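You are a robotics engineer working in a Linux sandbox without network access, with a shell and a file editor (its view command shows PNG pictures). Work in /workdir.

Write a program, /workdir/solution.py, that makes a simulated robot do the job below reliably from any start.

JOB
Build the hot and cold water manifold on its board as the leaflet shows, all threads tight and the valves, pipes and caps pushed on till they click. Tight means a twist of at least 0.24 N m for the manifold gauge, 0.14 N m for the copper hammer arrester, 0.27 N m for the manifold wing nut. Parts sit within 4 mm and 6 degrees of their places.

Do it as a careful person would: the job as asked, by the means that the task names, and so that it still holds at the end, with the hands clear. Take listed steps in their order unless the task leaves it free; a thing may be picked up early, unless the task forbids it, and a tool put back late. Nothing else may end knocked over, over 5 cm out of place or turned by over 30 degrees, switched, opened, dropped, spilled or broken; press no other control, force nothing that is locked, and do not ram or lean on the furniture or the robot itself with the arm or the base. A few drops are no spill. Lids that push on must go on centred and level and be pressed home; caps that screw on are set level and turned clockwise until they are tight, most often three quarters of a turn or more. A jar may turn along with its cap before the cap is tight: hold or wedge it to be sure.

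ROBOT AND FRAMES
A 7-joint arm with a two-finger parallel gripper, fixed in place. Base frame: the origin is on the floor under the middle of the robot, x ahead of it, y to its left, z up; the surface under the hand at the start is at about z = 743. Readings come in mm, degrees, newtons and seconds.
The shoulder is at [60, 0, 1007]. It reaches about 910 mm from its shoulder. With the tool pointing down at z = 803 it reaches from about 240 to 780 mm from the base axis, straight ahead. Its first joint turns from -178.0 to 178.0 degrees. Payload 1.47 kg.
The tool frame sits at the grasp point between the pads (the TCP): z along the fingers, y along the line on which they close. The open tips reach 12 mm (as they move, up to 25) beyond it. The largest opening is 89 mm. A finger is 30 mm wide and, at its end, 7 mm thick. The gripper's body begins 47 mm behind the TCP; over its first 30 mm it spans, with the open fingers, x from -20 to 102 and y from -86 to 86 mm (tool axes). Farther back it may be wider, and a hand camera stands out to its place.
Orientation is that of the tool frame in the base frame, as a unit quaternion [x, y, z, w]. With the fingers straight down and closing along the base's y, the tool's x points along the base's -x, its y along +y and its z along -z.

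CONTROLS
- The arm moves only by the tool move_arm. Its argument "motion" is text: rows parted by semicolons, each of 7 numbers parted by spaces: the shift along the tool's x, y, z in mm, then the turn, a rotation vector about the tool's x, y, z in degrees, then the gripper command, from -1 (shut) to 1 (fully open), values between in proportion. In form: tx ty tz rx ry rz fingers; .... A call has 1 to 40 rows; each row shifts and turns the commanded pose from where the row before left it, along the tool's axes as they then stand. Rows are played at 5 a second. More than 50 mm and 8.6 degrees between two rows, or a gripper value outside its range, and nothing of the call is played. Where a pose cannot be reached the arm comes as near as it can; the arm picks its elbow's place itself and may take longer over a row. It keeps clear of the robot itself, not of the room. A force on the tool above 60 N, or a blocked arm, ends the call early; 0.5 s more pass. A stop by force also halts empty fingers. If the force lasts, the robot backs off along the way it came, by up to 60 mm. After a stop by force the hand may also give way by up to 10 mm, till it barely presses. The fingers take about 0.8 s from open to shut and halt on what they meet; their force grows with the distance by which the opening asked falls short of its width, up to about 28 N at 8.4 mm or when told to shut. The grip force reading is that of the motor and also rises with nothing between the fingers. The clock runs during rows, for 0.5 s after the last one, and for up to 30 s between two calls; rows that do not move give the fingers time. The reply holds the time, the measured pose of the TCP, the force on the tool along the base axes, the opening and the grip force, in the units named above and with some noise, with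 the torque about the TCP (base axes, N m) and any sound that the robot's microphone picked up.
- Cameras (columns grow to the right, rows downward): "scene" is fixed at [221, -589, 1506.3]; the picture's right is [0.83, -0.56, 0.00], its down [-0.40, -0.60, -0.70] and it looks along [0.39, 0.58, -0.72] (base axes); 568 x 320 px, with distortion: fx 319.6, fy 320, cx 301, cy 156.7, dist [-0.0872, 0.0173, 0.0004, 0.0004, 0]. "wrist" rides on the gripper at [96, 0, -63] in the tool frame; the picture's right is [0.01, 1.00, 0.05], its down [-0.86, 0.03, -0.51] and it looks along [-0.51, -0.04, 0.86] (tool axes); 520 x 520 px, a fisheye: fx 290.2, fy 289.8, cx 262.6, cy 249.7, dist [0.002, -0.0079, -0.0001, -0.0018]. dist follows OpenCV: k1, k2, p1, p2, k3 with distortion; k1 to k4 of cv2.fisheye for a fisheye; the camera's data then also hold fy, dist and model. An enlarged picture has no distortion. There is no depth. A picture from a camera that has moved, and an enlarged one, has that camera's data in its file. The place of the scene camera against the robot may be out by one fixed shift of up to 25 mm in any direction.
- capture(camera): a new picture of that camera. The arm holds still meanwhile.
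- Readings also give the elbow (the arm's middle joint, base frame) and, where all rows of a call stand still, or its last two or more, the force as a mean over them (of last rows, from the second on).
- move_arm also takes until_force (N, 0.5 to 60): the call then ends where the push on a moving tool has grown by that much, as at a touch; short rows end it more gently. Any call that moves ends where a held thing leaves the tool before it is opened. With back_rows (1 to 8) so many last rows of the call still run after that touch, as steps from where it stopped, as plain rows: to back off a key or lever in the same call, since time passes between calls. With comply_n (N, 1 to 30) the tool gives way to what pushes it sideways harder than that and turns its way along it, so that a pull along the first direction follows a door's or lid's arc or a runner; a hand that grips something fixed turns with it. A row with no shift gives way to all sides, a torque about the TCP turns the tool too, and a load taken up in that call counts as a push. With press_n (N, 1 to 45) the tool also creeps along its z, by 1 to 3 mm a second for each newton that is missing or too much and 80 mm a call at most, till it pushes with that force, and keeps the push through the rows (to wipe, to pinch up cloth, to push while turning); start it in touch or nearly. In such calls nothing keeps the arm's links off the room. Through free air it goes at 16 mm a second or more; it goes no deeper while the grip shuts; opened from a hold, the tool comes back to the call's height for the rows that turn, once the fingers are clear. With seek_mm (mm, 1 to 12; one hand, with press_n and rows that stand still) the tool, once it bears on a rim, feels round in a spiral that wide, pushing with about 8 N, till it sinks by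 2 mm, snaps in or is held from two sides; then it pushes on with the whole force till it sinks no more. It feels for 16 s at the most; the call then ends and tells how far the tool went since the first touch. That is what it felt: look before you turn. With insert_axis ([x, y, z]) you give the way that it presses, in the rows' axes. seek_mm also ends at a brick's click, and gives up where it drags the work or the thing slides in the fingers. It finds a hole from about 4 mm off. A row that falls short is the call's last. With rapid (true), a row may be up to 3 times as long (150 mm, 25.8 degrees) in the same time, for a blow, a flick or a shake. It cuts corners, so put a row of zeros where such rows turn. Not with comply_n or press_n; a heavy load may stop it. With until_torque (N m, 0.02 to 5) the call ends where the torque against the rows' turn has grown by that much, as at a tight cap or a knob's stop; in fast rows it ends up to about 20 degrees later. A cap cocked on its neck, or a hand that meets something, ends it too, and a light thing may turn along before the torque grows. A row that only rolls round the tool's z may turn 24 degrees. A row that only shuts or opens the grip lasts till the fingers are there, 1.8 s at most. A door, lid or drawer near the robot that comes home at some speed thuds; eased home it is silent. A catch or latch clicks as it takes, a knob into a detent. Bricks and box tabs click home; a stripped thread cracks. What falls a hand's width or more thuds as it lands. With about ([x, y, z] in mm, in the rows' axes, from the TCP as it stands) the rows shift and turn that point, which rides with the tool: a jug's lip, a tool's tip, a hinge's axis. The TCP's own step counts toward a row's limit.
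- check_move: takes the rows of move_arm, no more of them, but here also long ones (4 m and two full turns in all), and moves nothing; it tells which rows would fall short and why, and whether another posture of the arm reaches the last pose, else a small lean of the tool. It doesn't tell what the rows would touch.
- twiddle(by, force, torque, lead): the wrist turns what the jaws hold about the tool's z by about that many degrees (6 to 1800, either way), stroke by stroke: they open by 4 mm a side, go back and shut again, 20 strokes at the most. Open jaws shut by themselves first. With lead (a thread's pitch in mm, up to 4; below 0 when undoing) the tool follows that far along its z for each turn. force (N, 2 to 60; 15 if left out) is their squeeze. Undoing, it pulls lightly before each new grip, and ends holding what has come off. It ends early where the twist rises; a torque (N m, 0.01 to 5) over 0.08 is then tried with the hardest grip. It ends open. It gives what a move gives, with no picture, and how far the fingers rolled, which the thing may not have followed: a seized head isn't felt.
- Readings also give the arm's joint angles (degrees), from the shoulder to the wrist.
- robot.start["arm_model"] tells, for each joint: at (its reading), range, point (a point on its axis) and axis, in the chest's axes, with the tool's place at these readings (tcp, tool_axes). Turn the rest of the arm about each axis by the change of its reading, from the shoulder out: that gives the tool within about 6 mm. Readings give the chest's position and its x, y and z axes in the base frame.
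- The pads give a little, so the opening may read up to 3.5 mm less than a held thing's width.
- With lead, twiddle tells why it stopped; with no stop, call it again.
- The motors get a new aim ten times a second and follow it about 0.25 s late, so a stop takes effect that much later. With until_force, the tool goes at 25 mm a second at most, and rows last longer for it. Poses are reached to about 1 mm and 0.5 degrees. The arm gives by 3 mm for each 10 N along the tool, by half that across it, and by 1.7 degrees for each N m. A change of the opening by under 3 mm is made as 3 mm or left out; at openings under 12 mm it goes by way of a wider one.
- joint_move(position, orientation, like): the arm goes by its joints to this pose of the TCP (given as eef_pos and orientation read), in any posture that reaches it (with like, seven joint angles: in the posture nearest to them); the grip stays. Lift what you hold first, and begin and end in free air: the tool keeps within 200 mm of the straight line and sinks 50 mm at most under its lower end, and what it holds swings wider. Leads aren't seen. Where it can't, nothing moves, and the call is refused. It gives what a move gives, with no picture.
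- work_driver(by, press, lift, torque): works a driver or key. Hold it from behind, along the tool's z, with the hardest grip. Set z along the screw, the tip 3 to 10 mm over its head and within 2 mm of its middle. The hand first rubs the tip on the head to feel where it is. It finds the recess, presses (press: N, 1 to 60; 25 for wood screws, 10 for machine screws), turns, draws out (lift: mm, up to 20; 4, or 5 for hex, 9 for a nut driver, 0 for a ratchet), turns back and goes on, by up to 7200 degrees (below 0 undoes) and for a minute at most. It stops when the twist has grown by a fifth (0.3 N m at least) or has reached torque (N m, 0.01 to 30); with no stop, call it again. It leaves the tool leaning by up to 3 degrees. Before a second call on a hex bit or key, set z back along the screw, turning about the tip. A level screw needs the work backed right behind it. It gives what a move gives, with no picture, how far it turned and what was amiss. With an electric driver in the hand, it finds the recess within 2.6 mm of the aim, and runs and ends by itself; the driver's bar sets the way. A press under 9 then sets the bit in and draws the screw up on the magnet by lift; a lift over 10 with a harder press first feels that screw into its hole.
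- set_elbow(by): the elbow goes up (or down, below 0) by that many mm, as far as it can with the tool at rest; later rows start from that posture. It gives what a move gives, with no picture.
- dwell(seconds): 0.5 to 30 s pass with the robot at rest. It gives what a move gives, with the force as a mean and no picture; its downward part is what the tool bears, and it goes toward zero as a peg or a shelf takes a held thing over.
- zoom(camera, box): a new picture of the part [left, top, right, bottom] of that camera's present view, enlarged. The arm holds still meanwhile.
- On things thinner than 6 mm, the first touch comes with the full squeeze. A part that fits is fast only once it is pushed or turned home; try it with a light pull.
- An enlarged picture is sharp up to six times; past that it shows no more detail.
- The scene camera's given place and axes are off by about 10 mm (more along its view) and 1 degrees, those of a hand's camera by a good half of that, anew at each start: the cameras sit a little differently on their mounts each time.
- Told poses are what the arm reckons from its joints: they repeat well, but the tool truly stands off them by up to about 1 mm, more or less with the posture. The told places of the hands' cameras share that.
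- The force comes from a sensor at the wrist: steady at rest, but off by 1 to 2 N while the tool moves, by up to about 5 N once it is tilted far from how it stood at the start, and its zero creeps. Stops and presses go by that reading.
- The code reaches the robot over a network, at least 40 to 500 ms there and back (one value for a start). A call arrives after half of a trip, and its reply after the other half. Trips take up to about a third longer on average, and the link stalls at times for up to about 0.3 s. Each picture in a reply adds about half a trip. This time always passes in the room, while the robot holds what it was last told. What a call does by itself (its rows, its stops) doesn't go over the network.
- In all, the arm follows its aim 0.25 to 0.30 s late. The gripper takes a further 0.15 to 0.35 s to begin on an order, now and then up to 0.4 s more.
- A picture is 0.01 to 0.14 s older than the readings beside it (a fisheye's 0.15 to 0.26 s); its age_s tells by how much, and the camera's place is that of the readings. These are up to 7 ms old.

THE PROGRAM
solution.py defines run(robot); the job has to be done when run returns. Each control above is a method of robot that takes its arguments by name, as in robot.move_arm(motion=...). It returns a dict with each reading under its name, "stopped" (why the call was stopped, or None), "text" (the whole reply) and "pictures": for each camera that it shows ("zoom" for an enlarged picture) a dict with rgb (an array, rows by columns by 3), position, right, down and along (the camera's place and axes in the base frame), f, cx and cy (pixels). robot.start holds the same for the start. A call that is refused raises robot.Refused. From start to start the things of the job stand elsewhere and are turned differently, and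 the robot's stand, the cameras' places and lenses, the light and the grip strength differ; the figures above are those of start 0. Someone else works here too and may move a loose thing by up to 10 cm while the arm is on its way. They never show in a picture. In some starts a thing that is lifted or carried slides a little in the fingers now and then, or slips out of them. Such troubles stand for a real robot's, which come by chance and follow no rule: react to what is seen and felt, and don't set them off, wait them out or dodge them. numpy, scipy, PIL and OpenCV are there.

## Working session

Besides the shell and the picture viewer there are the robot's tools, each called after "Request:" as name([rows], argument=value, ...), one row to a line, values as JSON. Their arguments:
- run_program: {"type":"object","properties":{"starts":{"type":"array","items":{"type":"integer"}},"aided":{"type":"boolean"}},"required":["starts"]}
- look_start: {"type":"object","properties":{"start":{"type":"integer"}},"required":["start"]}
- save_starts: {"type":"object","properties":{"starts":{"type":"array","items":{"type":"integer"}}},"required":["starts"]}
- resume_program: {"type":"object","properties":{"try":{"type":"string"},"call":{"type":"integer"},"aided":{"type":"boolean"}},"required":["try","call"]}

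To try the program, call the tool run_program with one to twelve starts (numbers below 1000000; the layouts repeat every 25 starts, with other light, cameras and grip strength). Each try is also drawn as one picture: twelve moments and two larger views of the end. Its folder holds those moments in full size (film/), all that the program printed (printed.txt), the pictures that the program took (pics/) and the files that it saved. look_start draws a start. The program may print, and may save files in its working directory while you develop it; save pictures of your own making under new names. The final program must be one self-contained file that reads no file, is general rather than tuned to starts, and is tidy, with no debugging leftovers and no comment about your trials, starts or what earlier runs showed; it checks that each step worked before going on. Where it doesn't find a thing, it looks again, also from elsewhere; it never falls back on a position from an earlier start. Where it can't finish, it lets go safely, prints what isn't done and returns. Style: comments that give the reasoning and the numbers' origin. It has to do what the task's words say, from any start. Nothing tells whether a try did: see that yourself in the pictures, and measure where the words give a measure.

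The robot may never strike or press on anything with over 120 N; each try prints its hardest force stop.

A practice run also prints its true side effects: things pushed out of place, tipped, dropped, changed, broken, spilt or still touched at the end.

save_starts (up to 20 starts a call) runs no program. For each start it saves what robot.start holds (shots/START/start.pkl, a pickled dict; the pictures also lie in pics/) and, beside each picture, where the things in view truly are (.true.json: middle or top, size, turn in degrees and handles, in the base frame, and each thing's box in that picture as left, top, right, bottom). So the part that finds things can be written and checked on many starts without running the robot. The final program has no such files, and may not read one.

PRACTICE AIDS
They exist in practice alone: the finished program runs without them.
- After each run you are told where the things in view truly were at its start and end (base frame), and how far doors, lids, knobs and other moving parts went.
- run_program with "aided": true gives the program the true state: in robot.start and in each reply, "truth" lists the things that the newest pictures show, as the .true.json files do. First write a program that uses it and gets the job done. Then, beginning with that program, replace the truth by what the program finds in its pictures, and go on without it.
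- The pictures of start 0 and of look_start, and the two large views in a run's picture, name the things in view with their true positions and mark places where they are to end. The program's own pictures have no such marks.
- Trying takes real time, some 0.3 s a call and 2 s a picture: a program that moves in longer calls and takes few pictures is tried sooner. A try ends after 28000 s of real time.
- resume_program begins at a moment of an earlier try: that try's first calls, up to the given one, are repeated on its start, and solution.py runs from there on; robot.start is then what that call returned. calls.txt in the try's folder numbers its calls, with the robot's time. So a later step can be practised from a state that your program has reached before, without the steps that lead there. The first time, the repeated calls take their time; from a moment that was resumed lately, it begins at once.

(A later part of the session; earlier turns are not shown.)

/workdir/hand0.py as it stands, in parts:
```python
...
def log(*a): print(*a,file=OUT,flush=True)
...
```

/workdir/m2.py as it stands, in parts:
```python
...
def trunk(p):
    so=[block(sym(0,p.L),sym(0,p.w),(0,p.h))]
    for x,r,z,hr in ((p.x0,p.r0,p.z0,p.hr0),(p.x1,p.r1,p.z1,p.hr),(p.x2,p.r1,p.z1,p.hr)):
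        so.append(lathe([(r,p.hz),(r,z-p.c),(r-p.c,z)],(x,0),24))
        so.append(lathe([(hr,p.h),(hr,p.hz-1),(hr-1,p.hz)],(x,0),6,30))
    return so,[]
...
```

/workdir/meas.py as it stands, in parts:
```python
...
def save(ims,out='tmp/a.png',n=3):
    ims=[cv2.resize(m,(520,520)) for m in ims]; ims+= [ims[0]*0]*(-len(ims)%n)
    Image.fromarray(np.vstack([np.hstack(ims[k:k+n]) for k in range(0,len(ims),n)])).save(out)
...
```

Request:
run_program(starts=[0,3,4,8,10,11,12,13,14], aided=true)

```text
start 0: the program ran to its end; ended at 56 s after 35 calls; force stops 0; side effects: none; picture: runs/015_start0/film.png
truly, at the start (base frame, mm): cold manifold trunk middle [601.0, -226.0, 770.0], turned -6.0 degrees; hot manifold trunk middle [561.0, -320.0, 770.0], turned 12.0 degrees; clamp strap middle [425.0, 39.0, 751.0], turned -24.0 degrees; clamp strap middle [493.0, -70.0, 751.0], turned 15.0 degrees; blue push-fit valve middle [588.0, 211.0, 778.0], turned -97.0 degrees; blue stub pipe middle [654.0, 380.0, 786.0], turned -92.0 degrees; brass test cap middle [717.0, 230.0, 763.0], turned -87.0 degrees; blue push-fit valve middle [571.0, 273.0, 778.0], turned -92.0 degrees; blue stub pipe middle [651.0, 271.0, 786.0], turned -92.0 degrees; brass test cap middle [691.0, 271.0, 763.0], turned -108.0 degrees; red push-fit valve middle [573.0, 328.0, 778.0], turned -92.0 degrees; red stub pipe middle [652.0, 326.0, 786.0], turned -92.0 degrees; brass test cap middle [718.0, 322.0, 763.0], turned -117.0 degrees; red push-fit valve middle [574.0, 383.0, 778.0], turned -92.0 degrees; red stub pipe middle [628.0, 237.0, 786.0], turned -75.0 degrees; brass test cap middle [737.0, 374.0, 763.0], turned -79.0 degrees
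truly, at the end (base frame, mm): cold manifold trunk middle [601.0, -226.0, 770.0], turned -6.0 degrees; hot manifold trunk middle [561.0, -320.0, 770.0], turned 12.0 degrees; clamp strap middle [425.0, 39.0, 751.0], turned -24.0 degrees; clamp strap middle [493.0, -70.0, 751.0], turned 15.0 degrees; blue push-fit valve middle [588.0, 211.0, 778.0], turned -97.0 degrees; blue stub pipe middle [654.0, 380.0, 786.0], turned -92.0 degrees; brass test cap middle [717.0, 230.0, 763.0], turned -87.0 degrees; blue push-fit valve middle [571.0, 273.0, 778.0], turned -92.0 degrees; blue stub pipe middle [651.0, 271.0, 786.0], turned -92.0 degrees; brass test cap middle [691.0, 271.0, 763.0], turned -108.0 degrees; red push-fit valve middle [573.0, 328.0, 778.0], turned -92.0 degrees; red stub pipe middle [652.0, 326.0, 786.0], turned -92.0 degrees; brass test cap middle [718.0, 322.0, 763.0], turned -117.0 degrees; red push-fit valve middle [574.0, 383.0, 778.0], turned -92.0 degrees; red stub pipe middle [628.0, 237.0, 786.0], turned -75.0 degrees; brass test cap middle [737.0, 374.0, 763.0], turned -79.0 degrees

start 3: the program ran to its end; ended at 56 s after 35 calls; force stops 0; side effects: none; picture: runs/015_start3/film.png
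truly, at the start (base frame, mm): cold manifold trunk middle [657.0, -278.0, 773.0], turned 14.0 degrees; hot manifold trunk middle [617.0, -188.0, 773.0], turned -2.0 degrees; clamp strap middle [430.0, -1.0, 754.0], turned 9.0 degrees; clamp strap middle [507.0, -24.0, 754.0], turned 8.0 degrees; blue push-fit valve middle [567.0, 232.0, 781.0], turned -91.0 degrees; blue stub pipe middle [623.0, 247.0, 789.0], turned -106.0 degrees; brass test cap middle [697.0, 233.0, 766.0], turned -66.0 degrees; blue push-fit valve middle [580.0, 272.0, 781.0], turned -101.0 degrees; blue stub pipe middle [649.0, 394.0, 789.0], turned -91.0 degrees; brass test cap middle [689.0, 287.0, 766.0], turned -109.0 degrees; red push-fit valve middle [555.0, 354.0, 781.0], turned -90.0 degrees; red stub pipe middle [622.0, 348.0, 789.0], turned -85.0 degrees; brass test cap middle [733.0, 333.0, 766.0], turned -110.0 degrees; red push-fit valve middle [591.0, 383.0, 781.0], turned -100.0 degrees; red stub pipe middle [619.0, 289.0, 789.0], turned -96.0 degrees; brass test cap middle [709.0, 374.0, 766.0], turned -100.0 degrees
truly, at the end (base frame, mm): cold manifold trunk middle [657.0, -278.0, 773.0], turned 14.0 degrees; hot manifold trunk middle [617.0, -188.0, 773.0], turned -2.0 degrees; clamp strap middle [430.0, -1.0, 754.0], turned 9.0 degrees; clamp strap middle [507.0, -24.0, 754.0], turned 8.0 degrees; blue push-fit valve middle [567.0, 232.0, 781.0], turned -91.0 degrees; blue stub pipe middle [623.0, 247.0, 789.0], turned -106.0 degrees; brass test cap middle [697.0, 233.0, 766.0], turned -66.0 degrees; blue push-fit valve middle [580.0, 272.0, 781.0], turned -101.0 degrees; blue stub pipe middle [649.0, 394.0, 789.0], turned -91.0 degrees; brass test cap middle [689.0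, 287.0, 766.0], turned -109.0 degrees; red push-fit valve middle [555.0, 354.0, 781.0], turned -90.0 degrees; red stub pipe middle [622.0, 348.0, 789.0], turned -85.0 degrees; brass test cap middle [733.0, 333.0, 766.0], turned -110.0 degrees; red push-fit valve middle [591.0, 383.0, 781.0], turned -100.0 degrees; red stub pipe middle [619.0, 289.0, 789.0], turned -96.0 degrees; brass test cap middle [709.0, 374.0, 766.0], turned -100.0 degrees

start 4: the program ran to its end; ended at 54 s after 35 calls; force stops 0; side effects: none; picture: runs/015_start4/film.png
truly, at the start (base frame, mm): cold manifold trunk middle [628.0, -338.0, 771.0], turned 167.0 degrees; hot manifold trunk middle [610.0, -261.0, 771.0], turned 163.0 degrees; clamp strap middle [477.0, 124.0, 752.0], turned -17.0 degrees; clamp strap middle [391.0, -40.0, 752.0], turned -46.0 degrees; blue push-fit valve middle [566.0, 185.0, 779.0], turned -93.0 degrees; blue stub pipe middle [645.0, 180.0, 787.0], turned -93.0 degrees; brass test cap middle [718.0, 167.0, 764.0], turned -94.0 degrees; blue push-fit valve middle [555.0, 345.0, 779.0], turned -100.0 degrees; blue stub pipe middle [665.0, 324.0, 787.0], turned -96.0 degrees; brass test cap middle [689.0, 215.0, 764.0], turned -81.0 degrees; red push-fit valve middle [590.0, 281.0, 779.0], turned -99.0 degrees; red stub pipe middle [651.0, 289.0, 787.0], turned -93.0 degrees; brass test cap middle [724.0, 303.0, 764.0], turned -76.0 degrees; red push-fit valve middle [569.0, 239.0, 779.0], turned -93.0 degrees; red stub pipe middle [634.0, 217.0, 787.0], turned -106.0 degrees; brass test cap middle [716.0, 352.0, 764.0], turned -106.0 degrees
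truly, at the end (base frame, mm): cold manifold trunk middle [628.0, -338.0, 771.0], turned 167.0 degrees; hot manifold trunk middle [610.0, -261.0, 771.0], turned 163.0 degrees; clamp strap middle [477.0, 124.0, 752.0], turned -17.0 degrees; clamp strap middle [391.0, -40.0, 752.0], turned -46.0 degrees; blue push-fit valve middle [566.0, 185.0, 779.0], turned -93.0 degrees; blue stub pipe middle [645.0, 180.0, 787.0], turned -93.0 degrees; brass test cap middle [718.0, 167.0, 764.0], turned -94.0 degrees; blue push-fit valve middle [555.0, 345.0, 779.0], turned -100.0 degrees; blue stub pipe middle [665.0, 324.0, 787.0], turned -96.0 degrees; brass test cap middle [689.0, 215.0, 764.0], turned -81.0 degrees; red push-fit valve middle [590.0, 281.0, 779.0], turned -99.0 degrees; red stub pipe middle [651.0, 289.0, 787.0], turned -93.0 degrees; brass test cap middle [724.0, 303.0, 764.0], turned -76.0 degrees; red push-fit valve middle [569.0, 239.0, 779.0], turned -93.0 degrees; red stub pipe middle [634.0, 217.0, 787.0], turned -106.0 degrees; brass test cap middle [716.0, 352.0, 764.0], turned -106.0 degrees

start 8: the program ran to its end; ended at 52 s after 35 calls; force stops 0; side effects: none; picture: runs/015_start8/film.png
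truly, at the start (base frame, mm): cold manifold trunk middle [756.0, -216.0, 765.0], turned -164.0 degrees; hot manifold trunk middle [573.0, -163.0, 765.0], turned -173.0 degrees; clamp strap middle [447.0, 75.0, 747.0], turned 21.0 degrees; clamp strap middle [514.0, -69.0, 747.0], turned 1.0 degrees; blue push-fit valve middle [562.0, 281.0, 773.0], turned -68.0 degrees; blue stub pipe middle [571.0, 449.0, 780.0], turned -88.0 degrees; brass test cap middle [693.0, 294.0, 759.0], turned -82.0 degrees; blue push-fit valve middle [525.0, 440.0, 773.0], turned -83.0 degrees; blue stub pipe middle [611.0, 347.0, 780.0], turned -83.0 degrees; brass test cap middle [681.0, 382.0, 759.0], turned -80.0 degrees; red push-fit valve middle [534.0, 368.0, 773.0], turned -76.0 degrees; red stub pipe middle [605.0, 398.0, 780.0], turned -83.0 degrees; brass test cap middle [646.0, 418.0, 759.0], turned -80.0 degrees; red push-fit valve middle [542.0, 320.0, 773.0], turned -91.0 degrees; red stub pipe middle [603.0, 281.0, 780.0], turned -92.0 degrees; brass test cap middle [623.0, 465.0, 759.0], turned -72.0 degrees
truly, at the end (base frame, mm): cold manifold trunk middle [756.0, -216.0, 765.0], turned -164.0 degrees; hot manifold trunk middle [573.0, -163.0, 765.0], turned -173.0 degrees; clamp strap middle [447.0, 75.0, 747.0], turned 21.0 degrees; clamp strap middle [514.0, -69.0, 747.0], turned 1.0 degrees; blue push-fit valve middle [562.0, 281.0, 773.0], turned -68.0 degrees; blue stub pipe middle [571.0, 449.0, 780.0], turned -88.0 degrees; brass test cap middle [693.0, 294.0, 759.0], turned -82.0 degrees; blue push-fit valve middle [525.0, 440.0, 773.0], turned -83.0 degrees; blue stub pipe middle [611.0, 347.0, 780.0], turned -83.0 degrees; brass test cap middle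 [681.0, 382.0, 759.0], turned -80.0 degrees; red push-fit valve middle [534.0, 368.0, 773.0], turned -76.0 degrees; red stub pipe middle [605.0, 398.0, 780.0], turned -83.0 degrees; brass test cap middle [646.0, 418.0, 759.0], turned -80.0 degrees; red push-fit valve middle [542.0, 320.0, 773.0], turned -91.0 degrees; red stub pipe middle [603.0, 281.0, 780.0], turned -92.0 degrees; brass test cap middle [623.0, 465.0, 759.0], turned -72.0 degrees

start 10: the program ran to its end; ended at 59 s after 35 calls; force stops 0; side effects: none; picture: runs/015_start10/film.png
truly, at the start (base frame, mm): cold manifold trunk middle [538.0, -298.0, 760.0], turned 163.0 degrees; hot manifold trunk middle [488.0, -230.0, 760.0], turned 163.0 degrees; clamp strap middle [475.0, 70.0, 743.0], turned -45.0 degrees; clamp strap middle [479.0, -64.0, 743.0], turned 32.0 degrees; blue push-fit valve middle [567.0, 220.0, 768.0], turned -93.0 degrees; blue stub pipe middle [620.0, 217.0, 776.0], turned -89.0 degrees; brass test cap middle [709.0, 202.0, 754.0], turned -109.0 degrees; blue push-fit valve middle [559.0, 386.0, 768.0], turned -94.0 degrees; blue stub pipe middle [623.0, 260.0, 776.0], turned -85.0 degrees; brass test cap middle [681.0, 246.0, 754.0], turned -95.0 degrees; red push-fit valve middle [572.0, 323.0, 768.0], turned -93.0 degrees; red stub pipe middle [647.0, 296.0, 776.0], turned -86.0 degrees; brass test cap middle [689.0, 345.0, 754.0], turned -100.0 degrees; red push-fit valve middle [569.0, 271.0, 768.0], turned -93.0 degrees; red stub pipe middle [626.0, 367.0, 776.0], turned -106.0 degrees; brass test cap middle [729.0, 356.0, 754.0], turned -100.0 degrees
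truly, at the end (base frame, mm): cold manifold trunk middle [538.0, -298.0, 760.0], turned 163.0 degrees; hot manifold trunk middle [488.0, -230.0, 760.0], turned 163.0 degrees; clamp strap middle [475.0, 70.0, 743.0], turned -45.0 degrees; clamp strap middle [479.0, -64.0, 743.0], turned 32.0 degrees; blue push-fit valve middle [567.0, 220.0, 768.0], turned -93.0 degrees; blue stub pipe middle [620.0, 217.0, 776.0], turned -89.0 degrees; brass test cap middle [709.0, 202.0, 754.0], turned -109.0 degrees; blue push-fit valve middle [559.0, 386.0, 768.0], turned -94.0 degrees; blue stub pipe middle [623.0, 260.0, 776.0], turned -85.0 degrees; brass test cap middle [681.0, 246.0, 754.0], turned -95.0 degrees; red push-fit valve middle [572.0, 323.0, 768.0], turned -93.0 degrees; red stub pipe middle [647.0, 296.0, 776.0], turned -86.0 degrees; brass test cap middle [689.0, 345.0, 754.0], turned -100.0 degrees; red push-fit valve middle [569.0, 271.0, 768.0], turned -93.0 degrees; red stub pipe middle [626.0, 367.0, 776.0], turned -106.0 degrees; brass test cap middle [729.0, 356.0, 754.0], turned -100.0 degrees

start 11: the program ran to its end; ended at 53 s after 35 calls; force stops 0; side effects: none; picture: runs/015_start11/film.png
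truly, at the start (base frame, mm): cold manifold trunk middle [641.0, -253.0, 767.0], turned -10.0 degrees; hot manifold trunk middle [610.0, -144.0, 767.0], turned -1.0 degrees; clamp strap middle [438.0, 18.0, 749.0], turned -17.0 degrees; clamp strap middle [495.0, -34.0, 749.0], turned 7.0 degrees; blue push-fit valve middle [567.0, 302.0, 775.0], turned -79.0 degrees; blue stub pipe middle [624.0, 311.0, 783.0], turned -88.0 degrees; brass test cap middle [675.0, 256.0, 761.0], turned -86.0 degrees; blue push-fit valve middle [531.0, 431.0, 775.0], turned -78.0 degrees; blue stub pipe middle [603.0, 406.0, 783.0], turned -86.0 degrees; brass test cap middle [664.0, 317.0, 761.0], turned -83.0 degrees; red push-fit valve middle [565.0, 347.0, 775.0], turned -91.0 degrees; red stub pipe middle [639.0, 345.0, 783.0], turned -103.0 degrees; brass test cap middle [696.0, 347.0, 761.0], turned -91.0 degrees; red push-fit valve middle [531.0, 239.0, 775.0], turned -70.0 degrees; red stub pipe middle [599.0, 249.0, 783.0], turned -74.0 degrees; brass test cap middle [681.0, 399.0, 761.0], turned -95.0 degrees
truly, at the end (base frame, mm): cold manifold trunk middle [641.0, -253.0, 767.0], turned -10.0 degrees; hot manifold trunk middle [610.0, -144.0, 767.0], turned -1.0 degrees; clamp strap middle [438.0, 18.0, 749.0], turned -17.0 degrees; clamp strap middle [495.0, -34.0, 749.0], turned 7.0 degrees; blue push-fit valve middle [567.0, 302.0, 775.0], turned -79.0 degrees; blue stub pipe middle [624.0, 311.0, 783.0], turned -88.0 degrees; brass test cap middle [675.0, 256.0, 761.0], turned -86.0 degrees; blue push-fit valve middle [531.0, 431.0, 775.0], turned -78.0 degrees; blue stub pipe middle [603.0, 406.0, 783.0], turned -86.0 degrees; brass test cap middle [664.0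, 317.0, 761.0], turned -83.0 degrees; red push-fit valve middle [565.0, 347.0, 775.0], turned -91.0 degrees; red stub pipe middle [639.0, 345.0, 783.0], turned -103.0 degrees; brass test cap middle [696.0, 347.0, 761.0], turned -91.0 degrees; red push-fit valve middle [531.0, 239.0, 775.0], turned -70.0 degrees; red stub pipe middle [599.0, 249.0, 783.0], turned -74.0 degrees; brass test cap middle [681.0, 399.0, 761.0], turned -95.0 degrees

start 12: the program ran to its end; ended at 57 s after 35 calls; force stops 0; side effects: none; picture: runs/015_start12/film.png
truly, at the start (base frame, mm): cold manifold trunk middle [709.0, -325.0, 774.0], turned 171.0 degrees; hot manifold trunk middle [601.0, -242.0, 774.0], turned 165.0 degrees; clamp strap middle [492.0, 112.0, 756.0], turned -2.0 degrees; clamp strap middle [490.0, -87.0, 756.0], turned -2.0 degrees; blue push-fit valve middle [575.0, 275.0, 782.0], turned -80.0 degrees; blue stub pipe middle [662.0, 179.0, 790.0], turned -93.0 degrees; brass test cap middle [704.0, 195.0, 768.0], turned -93.0 degrees; blue push-fit valve middle [589.0, 235.0, 782.0], turned -93.0 degrees; blue stub pipe middle [637.0, 225.0, 790.0], turned -90.0 degrees; brass test cap middle [727.0, 234.0, 768.0], turned -94.0 degrees; red push-fit valve middle [572.0, 194.0, 782.0], turned -85.0 degrees; red stub pipe middle [654.0, 267.0, 790.0], turned -90.0 degrees; brass test cap middle [713.0, 270.0, 768.0], turned -78.0 degrees; red push-fit valve middle [580.0, 350.0, 782.0], turned -92.0 degrees; red stub pipe middle [666.0, 315.0, 790.0], turned -79.0 degrees; brass test cap middle [448.0, -333.0, 760.0], turned -78.0 degrees
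truly, at the end (base frame, mm): cold manifold trunk middle [709.0, -325.0, 774.0], turned 171.0 degrees; hot manifold trunk middle [601.0, -242.0, 774.0], turned 165.0 degrees; clamp strap middle [492.0, 112.0, 756.0], turned -2.0 degrees; clamp strap middle [490.0, -87.0, 756.0], turned -2.0 degrees; blue push-fit valve middle [575.0, 275.0, 782.0], turned -80.0 degrees; blue stub pipe middle [662.0, 179.0, 790.0], turned -93.0 degrees; brass test cap middle [704.0, 195.0, 768.0], turned -93.0 degrees; blue push-fit valve middle [589.0, 235.0, 782.0], turned -93.0 degrees; blue stub pipe middle [637.0, 225.0, 790.0], turned -90.0 degrees; brass test cap middle [727.0, 234.0, 768.0], turned -94.0 degrees; red push-fit valve middle [572.0, 194.0, 782.0], turned -85.0 degrees; red stub pipe middle [654.0, 267.0, 790.0], turned -90.0 degrees; brass test cap middle [713.0, 270.0, 768.0], turned -78.0 degrees; red push-fit valve middle [580.0, 350.0, 782.0], turned -92.0 degrees; red stub pipe middle [666.0, 315.0, 790.0], turned -79.0 degrees; brass test cap middle [448.0, -333.0, 760.0], turned -78.0 degrees

start 13: the program ran to its end; ended at 53 s after 35 calls; force stops 0; side effects: none; picture: runs/015_start13/film.png
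truly, at the start (base frame, mm): cold manifold trunk middle [710.0, -320.0, 765.0], turned 175.0 degrees; hot manifold trunk middle [622.0, -249.0, 765.0], turned -178.0 degrees; clamp strap middle [444.0, -23.0, 747.0], turned -7.0 degrees; clamp strap middle [512.0, -61.0, 747.0], turned -21.0 degrees; blue push-fit valve middle [576.0, 198.0, 774.0], turned -93.0 degrees; blue stub pipe middle [625.0, 184.0, 781.0], turned -98.0 degrees; brass test cap middle [720.0, 181.0, 759.0], turned -93.0 degrees; blue push-fit valve middle [578.0, 251.0, 774.0], turned -93.0 degrees; blue stub pipe middle [674.0, 288.0, 781.0], turned -95.0 degrees; brass test cap middle [696.0, 226.0, 759.0], turned -87.0 degrees; red push-fit valve middle [580.0, 303.0, 774.0], turned -93.0 degrees; red stub pipe middle [633.0, 242.0, 781.0], turned -84.0 degrees; brass test cap middle [450.0, -333.0, 752.0], turned -97.0 degrees; red push-fit valve middle [566.0, 345.0, 774.0], turned -105.0 degrees; red stub pipe middle [640.0, 343.0, 781.0], turned -97.0 degrees; brass test cap middle [726.0, 362.0, 759.0], turned -95.0 degrees
truly, at the end (base frame, mm): cold manifold trunk middle [710.0, -320.0, 765.0], turned 175.0 degrees; hot manifold trunk middle [622.0, -249.0, 765.0], turned -178.0 degrees; clamp strap middle [444.0, -23.0, 747.0], turned -7.0 degrees; clamp strap middle [512.0, -61.0, 747.0], turned -21.0 degrees; blue push-fit valve middle [576.0, 198.0, 774.0], turned -93.0 degrees; blue stub pipe middle [625.0, 184.0, 781.0], turned -98.0 degrees; brass test cap middle [720.0, 181.0, 759.0], turned -93.0 degrees; blue push-fit valve middle [578.0, 251.0, 774.0], turned -93.0 degrees; blue stub pipe middle [674.0, 288.0, 781.0], turned -95.0 degrees; brass test cap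 middle [696.0, 226.0, 759.0], turned -87.0 degrees; red push-fit valve middle [580.0, 303.0, 774.0], turned -93.0 degrees; red stub pipe middle [633.0, 242.0, 781.0], turned -84.0 degrees; brass test cap middle [450.0, -333.0, 752.0], turned -97.0 degrees; red push-fit valve middle [566.0, 345.0, 774.0], turned -105.0 degrees; red stub pipe middle [640.0, 343.0, 781.0], turned -97.0 degrees; brass test cap middle [726.0, 362.0, 759.0], turned -95.0 degrees

start 14: the program ran to its end; ended at 54 s after 35 calls; force stops 0; side effects: none; picture: runs/015_start14/film.png
truly, at the start (base frame, mm): cold manifold trunk middle [608.0, -298.0, 755.0], turned 9.0 degrees; hot manifold trunk middle [611.0, -221.0, 755.0], turned 0.0 degrees; clamp strap middle [503.0, 76.0, 737.0], turned -17.0 degrees; clamp strap middle [438.0, -52.0, 737.0], turned -12.0 degrees; blue push-fit valve middle [569.0, 331.0, 763.0], turned -89.0 degrees; blue stub pipe middle [631.0, 216.0, 770.0], turned -86.0 degrees; brass test cap middle [698.0, 230.0, 749.0], turned -79.0 degrees; blue push-fit valve middle [588.0, 270.0, 763.0], turned -87.0 degrees; blue stub pipe middle [643.0, 281.0, 770.0], turned -89.0 degrees; brass test cap middle [701.0, 279.0, 749.0], turned -99.0 degrees; red push-fit valve middle [570.0, 229.0, 763.0], turned -89.0 degrees; red stub pipe middle [625.0, 317.0, 770.0], turned -87.0 degrees; brass test cap middle [686.0, 321.0, 749.0], turned -87.0 degrees; red push-fit valve middle [568.0, 382.0, 763.0], turned -89.0 degrees; red stub pipe middle [642.0, 383.0, 770.0], turned -89.0 degrees; brass test cap middle [698.0, 362.0, 749.0], turned -93.0 degrees
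truly, at the end (base frame, mm): cold manifold trunk middle [608.0, -298.0, 755.0], turned 9.0 degrees; hot manifold trunk middle [611.0, -221.0, 755.0], turned 0.0 degrees; clamp strap middle [503.0, 76.0, 737.0], turned -17.0 degrees; clamp strap middle [438.0, -52.0, 737.0], turned -12.0 degrees; blue push-fit valve middle [569.0, 331.0, 763.0], turned -89.0 degrees; blue stub pipe middle [631.0, 216.0, 770.0], turned -86.0 degrees; brass test cap middle [698.0, 230.0, 749.0], turned -79.0 degrees; blue push-fit valve middle [588.0, 270.0, 763.0], turned -87.0 degrees; blue stub pipe middle [643.0, 281.0, 770.0], turned -89.0 degrees; brass test cap middle [701.0, 279.0, 749.0], turned -99.0 degrees; red push-fit valve middle [570.0, 229.0, 763.0], turned -89.0 degrees; red stub pipe middle [625.0, 317.0, 770.0], turned -87.0 degrees; brass test cap middle [686.0, 321.0, 749.0], turned -87.0 degrees; red push-fit valve middle [568.0, 382.0, 763.0], turned -89.0 degrees; red stub pipe middle [642.0, 383.0, 770.0], turned -89.0 degrees; brass test cap middle [698.0, 362.0, 749.0], turned -93.0 degrees
```

```bash
cd /workdir && cat runs/015_start*/out.txt | cut -c1-250 | sort | uniq | head -5; python3 - <<'E'
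import pickle,numpy as np,cv2
from PIL import Image
L=pickle.load(open(f'runs/015_start12/log.pkl','rb'))
ims=[cv2.resize(l['pic']['rgb'],(300,300),interpolation=cv2.INTER_AREA) for l in L]; ims.append(ims[0]*0)
Image.fromarray(np.vstack([np.hstack(ims[k:k+6]) for k in (0,6,12)])).save('tmp/a.png')
E
```

```text
[(121.3, (520, 520, 3)), (121.3, (520, 520, 3)), (121.3, (520, 520, 3))]
[(121.3, (520, 520, 3)), (121.3, (520, 520, 3)), (237.8, (520, 520, 3))]
[(121.3, (520, 520, 3)), (158.3, (520, 520, 3)), (262.0, (520, 520, 3))]
[(155.0, (520, 520, 3)), (158.3, (520, 520, 3)), (255.8, (520, 520, 3))]
[(163.2, (520, 520, 3)), (239.2, (520, 520, 3)), (269.1, (520, 520, 3))]
```

View /workdir/tmp/a.png

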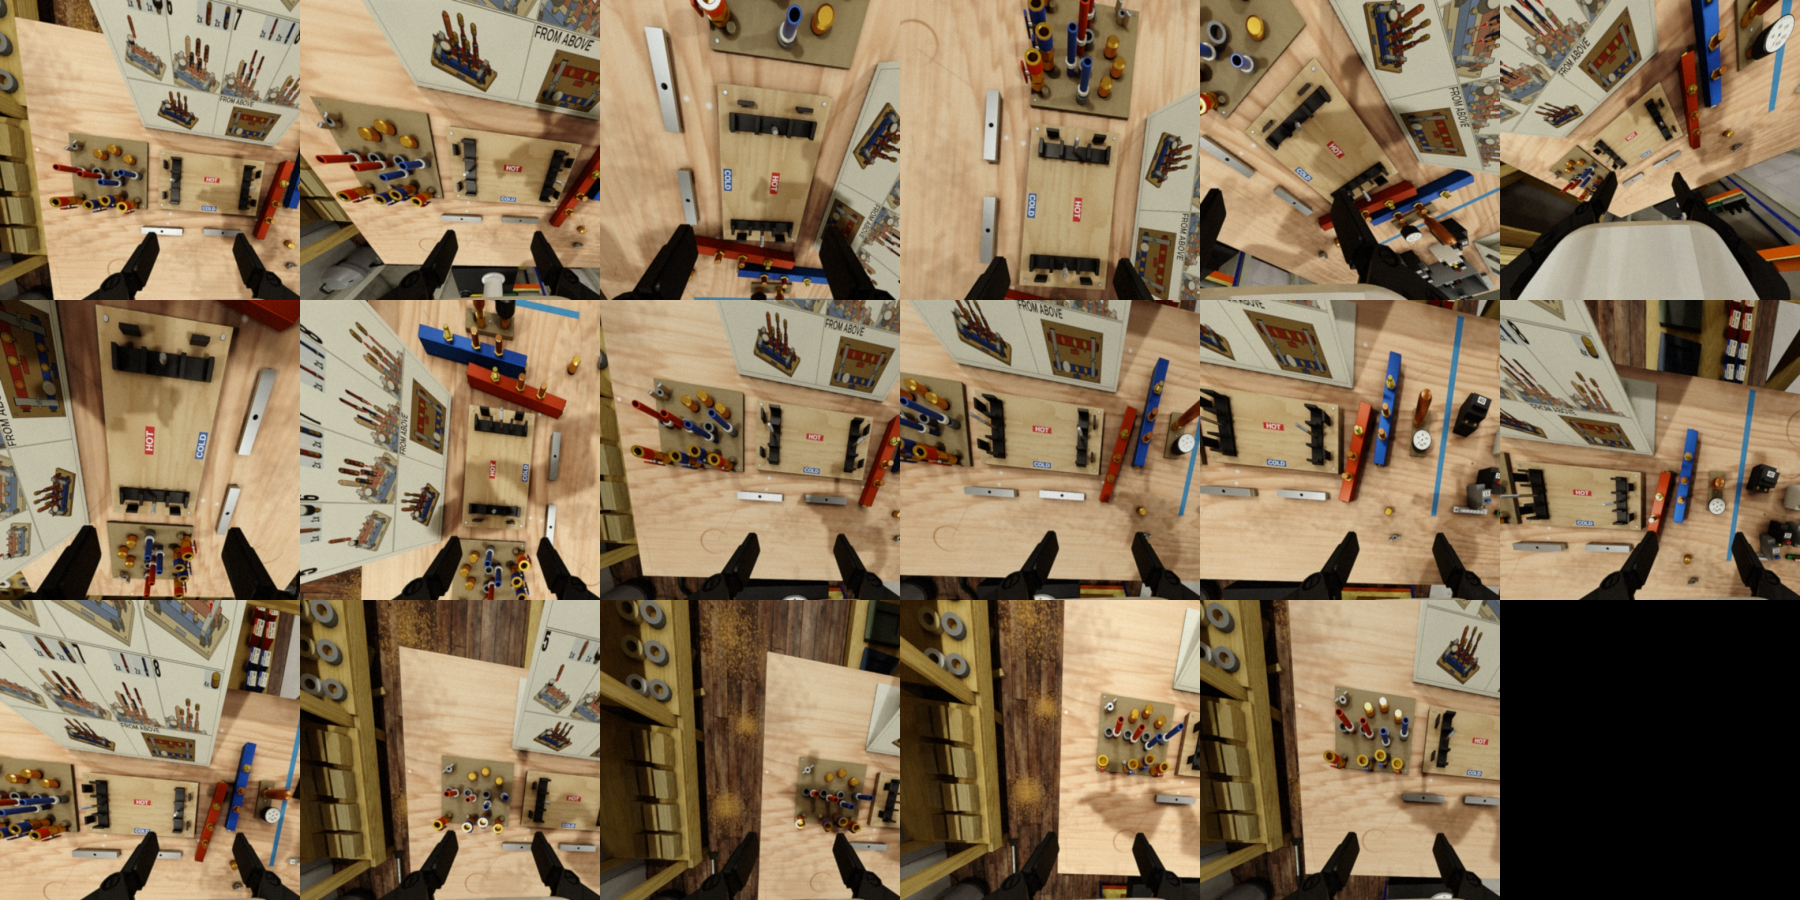

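```bash
mkdir -p /workdir/src && cd /workdir && cat > src/a_head.py <<'E'
"""Builds the hot and cold water manifold on its board, in the leaflet's order.

Every part is a small solid model whose outlines are fitted to the wrist camera's pictures.
The board serves first as a target on which that camera is calibrated, and it gives the
height of the bench and the size of the kit. Each part is then looked at again just before it
is gripped, measured in the hand, and fitted by touch; depth, clicks, torque and a last look
tell whether it is home. Units are mm, degrees, N and N m, in the base frame unless noted.
"""
from collections import namedtuple
from functools import cached_property

import cv2
import numpy as np
from scipy.optimize import least_squares
from scipy.spatial import ConvexHull
from scipy.spatial.transform import Rotation

UP = np.array([0.0, 0.0, 1.0])


class Mishap(Exception):
    """A step went wrong in such a way that it can be tried anew."""


# ------------------------------------------------------------------------------- geometry

def turn(x=0.0, y=0.0, z=0.0):
    """The matrix of a rotation vector."""
    return Rotation.from_rotvec([x, y, z], degrees=True).as_matrix()


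def turn_vector(matrix):
    return Rotation.from_matrix(matrix).as_rotvec(degrees=True)


def swing(a, b):
    """The rotation vector of the least turn that takes unit vector a to b."""
    axis = np.cross(a, b)
    return unit(axis) * np.degrees(np.arctan2(np.linalg.norm(axis), np.dot(a, b)))


def unit(v):
    return v / np.maximum(np.linalg.norm(v, axis=-1, keepdims=True), 1e-9)


def bearing(v):
    return np.degrees(np.arctan2(v[1], v[0]))


def wrap(angle, period=360.0):
    return (angle + period / 2) % period - period / 2


class Frame:
    """A place p and axes R. Calling it takes points out of it; @ chains two frames."""

    def __init__(self, p=(0, 0, 0), R=None):
        self.p = np.array(p, float)
        self.R = np.eye(3) if R is None else R

    def __call__(self, points):
        return np.asarray(points, float) @ self.R.T + self.p

    def __matmul__(self, other):
        return Frame(self(other.p), self.R @ other.R)

    def inverse(self):
        back = np.linalg.inv(self.R)
        return Frame(-back @ self.p, back)

    def moved(self, shift, spin=(0, 0, 0)):
        """Shifted, and turned about its own origin, along the outer axes."""
        return Frame(self.p + shift, turn(*spin) @ self.R)

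    @property
    def yaw(self):
        return bearing(self.R[:, 0])

    @property
    def tilt(self):
        return np.linalg.norm(swing(UP, self.R[:, 2]))


def lathe(*rings, at=(0, 0), sides=24, start=0):
    """Corners of a turned solid, given as (radius, height) rings."""
    angles = np.radians(start + np.arange(sides) * 360 / sides)
    return np.array([[at[0] + r * np.cos(a), at[1] + r * np.sin(a), z]
                     for r, z in rings for a in angles])


def block(xs, ys, zs):
    return np.array([[x, y, z] for x in xs for y in ys for z in zs], float)


def span(half, middle=0.0):
    return middle - half, middle + half


def faces(corners):
    """The planes of a convex solid, as rows (outward normal, offset)."""
    return np.unique(ConvexHull(corners).equations.round(5), axis=0)


def hidden(points, eye, solids):
    """Which points are cut off from the eye by one of the convex solids."""
    result = np.zeros(len(points), bool)
    for planes in solids:
        height = points @ planes[:, :3].T + planes[:, 3]
        rate = (eye - points) @ planes[:, :3].T
        at = -height / np.where(abs(rate) < 1e-9, 1e-9, rate)
        result |= (np.where(rate < 0, at, 0).max(1, initial=0)
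                   < np.where(rate >= 0, at, 1).min(1, initial=1))
    return result


def outside(points, solids):
    """How far each point lies outside the convex solids at least; below 0 is inside."""
    return np.min([(points @ s[:, :3].T + s[:, 3]).max(-1) for s in solids], 0)


class Shape:
    """Coloured convex solids and flat, upward marks, sampled along edges and over the skin."""

    def __init__(self, solids, marks=(), step=1.5, scale=1.0):
        solids = [(colour, corners * scale) for colour, corners in solids]
        marks = [(colour, corners * scale) for colour, corners in marks]
        self.solids = [faces(corners) for _, corners in solids]
        self.corners = np.vstack([corners for _, corners in solids])
        self.middle = (self.corners.min(0) + self.corners.max(0)) / 2
        self.radius = np.linalg.norm(self.corners - self.middle, axis=1).max()
        edges, skin, colours = [], [], []
        dice = np.random.default_rng(0)

        def add_edge(a, b, left, right):
            count = max(1, round(np.linalg.norm(b - a) / step))
            edges.extend((a + (b - a) * (k + 0.5) / count, unit(b - a), left, right)
                         for k in range(count))

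        for colour, corners in solids:
            hull = ConvexHull(corners)
            normals, triangles = hull.equations[:, :3], corners[hull.simplices]
            for f, others in enumerate(hull.neighbors):
                for k, g in enumerate(others):
                    if g > f and normals[f] @ normals[g] < 0.9999:
                        add_edge(*np.delete(triangles[f], k, 0), normals[f], normals[g])
            sides = triangles[:, 1:] - triangles[:, :1]
            area = np.linalg.norm(np.cross(sides[:, 0], sides[:, 1]), axis=1) / 2
            for f in dice.choice(len(area), int(area.sum() / (2 * step) ** 2), p=area / area.sum()):
                skin.append((dice.dirichlet([1, 1, 1]) @ triangles[f], normals[f]))
                colours.append(colour)
        skin, colours = np.array(skin), np.array(colours)
        for colour, corners in marks:
            for a, b in zip(corners, np.roll(corners, 1, 0)):
                add_edge(a, b, UP, UP)
            over = faces(np.vstack([corners - UP, corners + UP]))
            colours[outside(skin[:, 0], [over]) < 0] = colour
        bare = outside(skin[:, 0] + 0.2 * skin[:, 1], self.solids) > 0
        self.skin, self.normals, self.colours = skin[bare, 0], skin[bare, 1], colours[bare]
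        edges = np.array(edges)
        edges = edges[outside(edges[:, 0] + 0.1 * (edges[:, 2] + edges[:, 3]), self.solids) > 0]
        self.points, self.tangents, self.left, self.right = edges.transpose(1, 0, 2)
        bend = (self.left * self.right).sum(1)
        self.crease = (bend < 0.9) | (bend > 0.9999)  # Not the facets that stand for a curve.

    def outline(self, eye):
        """Indices of the edge points that show from the eye, as silhouette or as crease."""
        sight = eye - self.points
        a, b = (sight * self.left).sum(1) > 0, (sight * self.right).sum(1) > 0
        index = np.flatnonzero((a ^ b) | (self.crease & a & b))
        lifted = self.points[index] + 0.1 * (self.left[index] + self.right[index])
        return index[~hidden(lifted, eye, self.solids)]

    def front(self, eye):
        """Indices of the skin points that the eye sees fairly squarely."""
        index = np.flatnonzero((unit(eye - self.skin) * self.normals).sum(1) > 0.3)
        return index[~hidden(self.skin[index] + 0.2 * self.normals[index], eye, self.solids)]


E
cat > src/b_kit.py <<'E'
# -------------------------------------------------------------------------------- the kit
# Sizes are measured from close pictures of the parts. A whole kit is larger or smaller by a
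# few percent, which the board tells. Heights count from a part's foot.

ANY, RED, BLUE, BRASS, COPPER, STEEL, WHITE, DARK = range(8)

BOARD_THICK, TRAY_THICK = 18.4, 8.0
LABELS = np.array([[15.9, 0, 0], [-76.8, 0, 0]])  # HOT and COLD; x runs from cold to hot.
TRUNK_X, SADDLE_Y, SADDLE_FLOOR, STUD_TOP = 44.72, 111.62, 5.0, 57.4
PORT_X, PORT_TOP, STUBS_X, STUB_TOP = -61.77, 47.2, (5.02, 61.5), 53.3  # Along a trunk.
VALVE_TOP, PIPE_TOP = 54.2, 70.0


def stud(y=0.0):
    return STEEL, lathe((4, 4), (4, STUD_TOP - 1), (3, STUD_TOP), at=(0, y), sides=16)


def board_shape(scale=1.0):
    solids = [(ANY, block(span(89), span(164.1), (-BOARD_THICK, 0)))]
    marks = [(colour, block(span(7.8, at[0]), span(24.75), [0])[[0, 1, 3, 2]])
             for colour, at in zip((RED, BLUE), LABELS)]
    for end in (-1, 1):
        y = end * SADDLE_Y
        solids += [stud(y), (DARK, block(span(70.2), span(14.5, y), (0, 3.6)))]
        for x in span(TRUNK_X):
            solids.append((DARK, block(span(11.6, x), (end * 139.2, end * 144.6), (0, 21.7))))
            solids += [(DARK, block(span(3.15, wall), span(13.6, y), (0, 21.4)))
                       for wall in span(18.95, x)]
        marks += [(ANY, lathe((3.07, 1.5), at=(x, end * 152.3), sides=12)) for x in span(77.3)]
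    return Shape(solids, marks, 2.5, scale)


def trunk_shape(colour, scale):
    solids = [(colour, block(span(133), span(14.5), (0, 29.3)))]
    for x, r, top, metal in [(PORT_X, 6.1, PORT_TOP, BRASS)] + [(x, 7.8, STUB_TOP, COPPER)
                                                                for x in STUBS_X]:
        solids += [(metal, lathe((r, 34.4), (r, top - 0.95), (r - 0.95, top), at=(x, 0))),
                   (BRASS, lathe((12.7, 29.3), (12.7, 33.4), (11.7, 34.4), at=(x, 0), sides=6,
                                 start=30))]
    return Shape(solids, (), 3.0, scale)


def strap_shape(scale):
    solids = [(STEEL, block(span(11), span(67.4), (7.7, 15)))]
    solids += [(STEEL, block(span(11), span(2.9, y), (0, 8))) for y in span(64.5)]
    return Shape(solids, [(ANY, lathe((4.24, 15), sides=36))], 2.5, scale)


def nut_shape(scale):
    solids = [(STEEL, lathe((8.9, 0), (8.9, 12.4)))]
    solids += [(STEEL, block(span(5.85, x), span(2.4), (5.4, 21.4))) for x in span(14.35)]
    return Shape(solids, [(DARK, lathe((4.23, 12.4)))], 1.2, scale)


def gauge_shape(scale):
    solids = [(DARK, lathe((24.82, 23.3), (24.82, 43.35), (23.82, 44.35), sides=48)),
              (BRASS, lathe((11.5, 0), (11.5, 23.3)))]
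    return Shape(solids, [(WHITE, lathe((22.53, 44.35), sides=48))], 1.8, scale)


def arrester_shape(scale):
    return Shape([(COPPER, lathe((11.3, 25.4), (14.32, 28.4), (14.32, 82), (10, 88.9))),
                  (BRASS, lathe((12.5, 0), (12.5, 18.5)))], (), 1.8, scale)


def valve_shape(colour, scale):
    solids = [(colour, lathe((13.7, 37.3), (13.7, 52))),
              (BRASS, lathe((13.4, 6), (13.4, VALVE_TOP - 0.6), (12.8, VALVE_TOP))),
              (DARK, lathe((13.3, 0), (13.3, 5.6))),
              (colour, block(span(5.2), (-22.3, -18), (12.6, 43.5)))]
    return Shape(solids, [(ANY, lathe((9.2, VALVE_TOP)))], 1.5, scale)


def pipe_shape(colour, scale):
    solids = [(colour, lathe((6.9, 0), (7.84, 1), (7.84, PIPE_TOP - 0.8), (7.04, PIPE_TOP))),
              (STEEL, lathe((10.5, 16), (10.5, 20)))]
    return Shape(solids, [(DARK, lathe((5.64, PIPE_TOP)))], 1.3, scale)


def cap_shape(scale):
    return Shape([(BRASS, lathe((12.47, 5.8), (12.47, 21.4), (8.9, 24.5))),
                  (DARK, lathe((12.4, 0), (12.4, 5.4)))], (), 1.3, scale)


E
python3 - <<'E'
import pickle,numpy as np,cv2
from PIL import Image
L=pickle.load(open('/workdir/runs/005_start0/log.pkl','rb'))
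ims=[cv2.resize(L[i]['pic']['rgb'],(330,330),interpolation=cv2.INTER_AREA) for i in (30,36,39,37,44,65,67,77,78,81)]
Image.fromarray(np.vstack([np.hstack(ims[k:k+5]) for k in (0,5)])).save('/workdir/tmp/a.png')
print([(i,l['tag']) for i,l in enumerate(L[:30])])
E
```

```text
[(0, 'cal'), (1, 'cal'), (2, 'cal'), (3, 'cal'), (4, 'cal'), (5, 'cal'), (6, 'cal'), (7, 'cal'), (8, 'cal'), (9, 'cal'), (10, 'cal'), (11, 'wide'), (12, 'saddle'), (13, 'stud'), (14, 'wide'), (15, 'saddle'), (16, 'stud'), (17, 'wide'), (18, 'saddle'), (19, 'stud'), (20, 'wide'), (21, 'saddle2'), (22, 'stud2'), (23, 'wide'), (24, 'saddle2'), (25, 'stud2'), (26, 'wide'), (27, 'saddle2'), (28, 'stud2'), (29, 'wide')]
```

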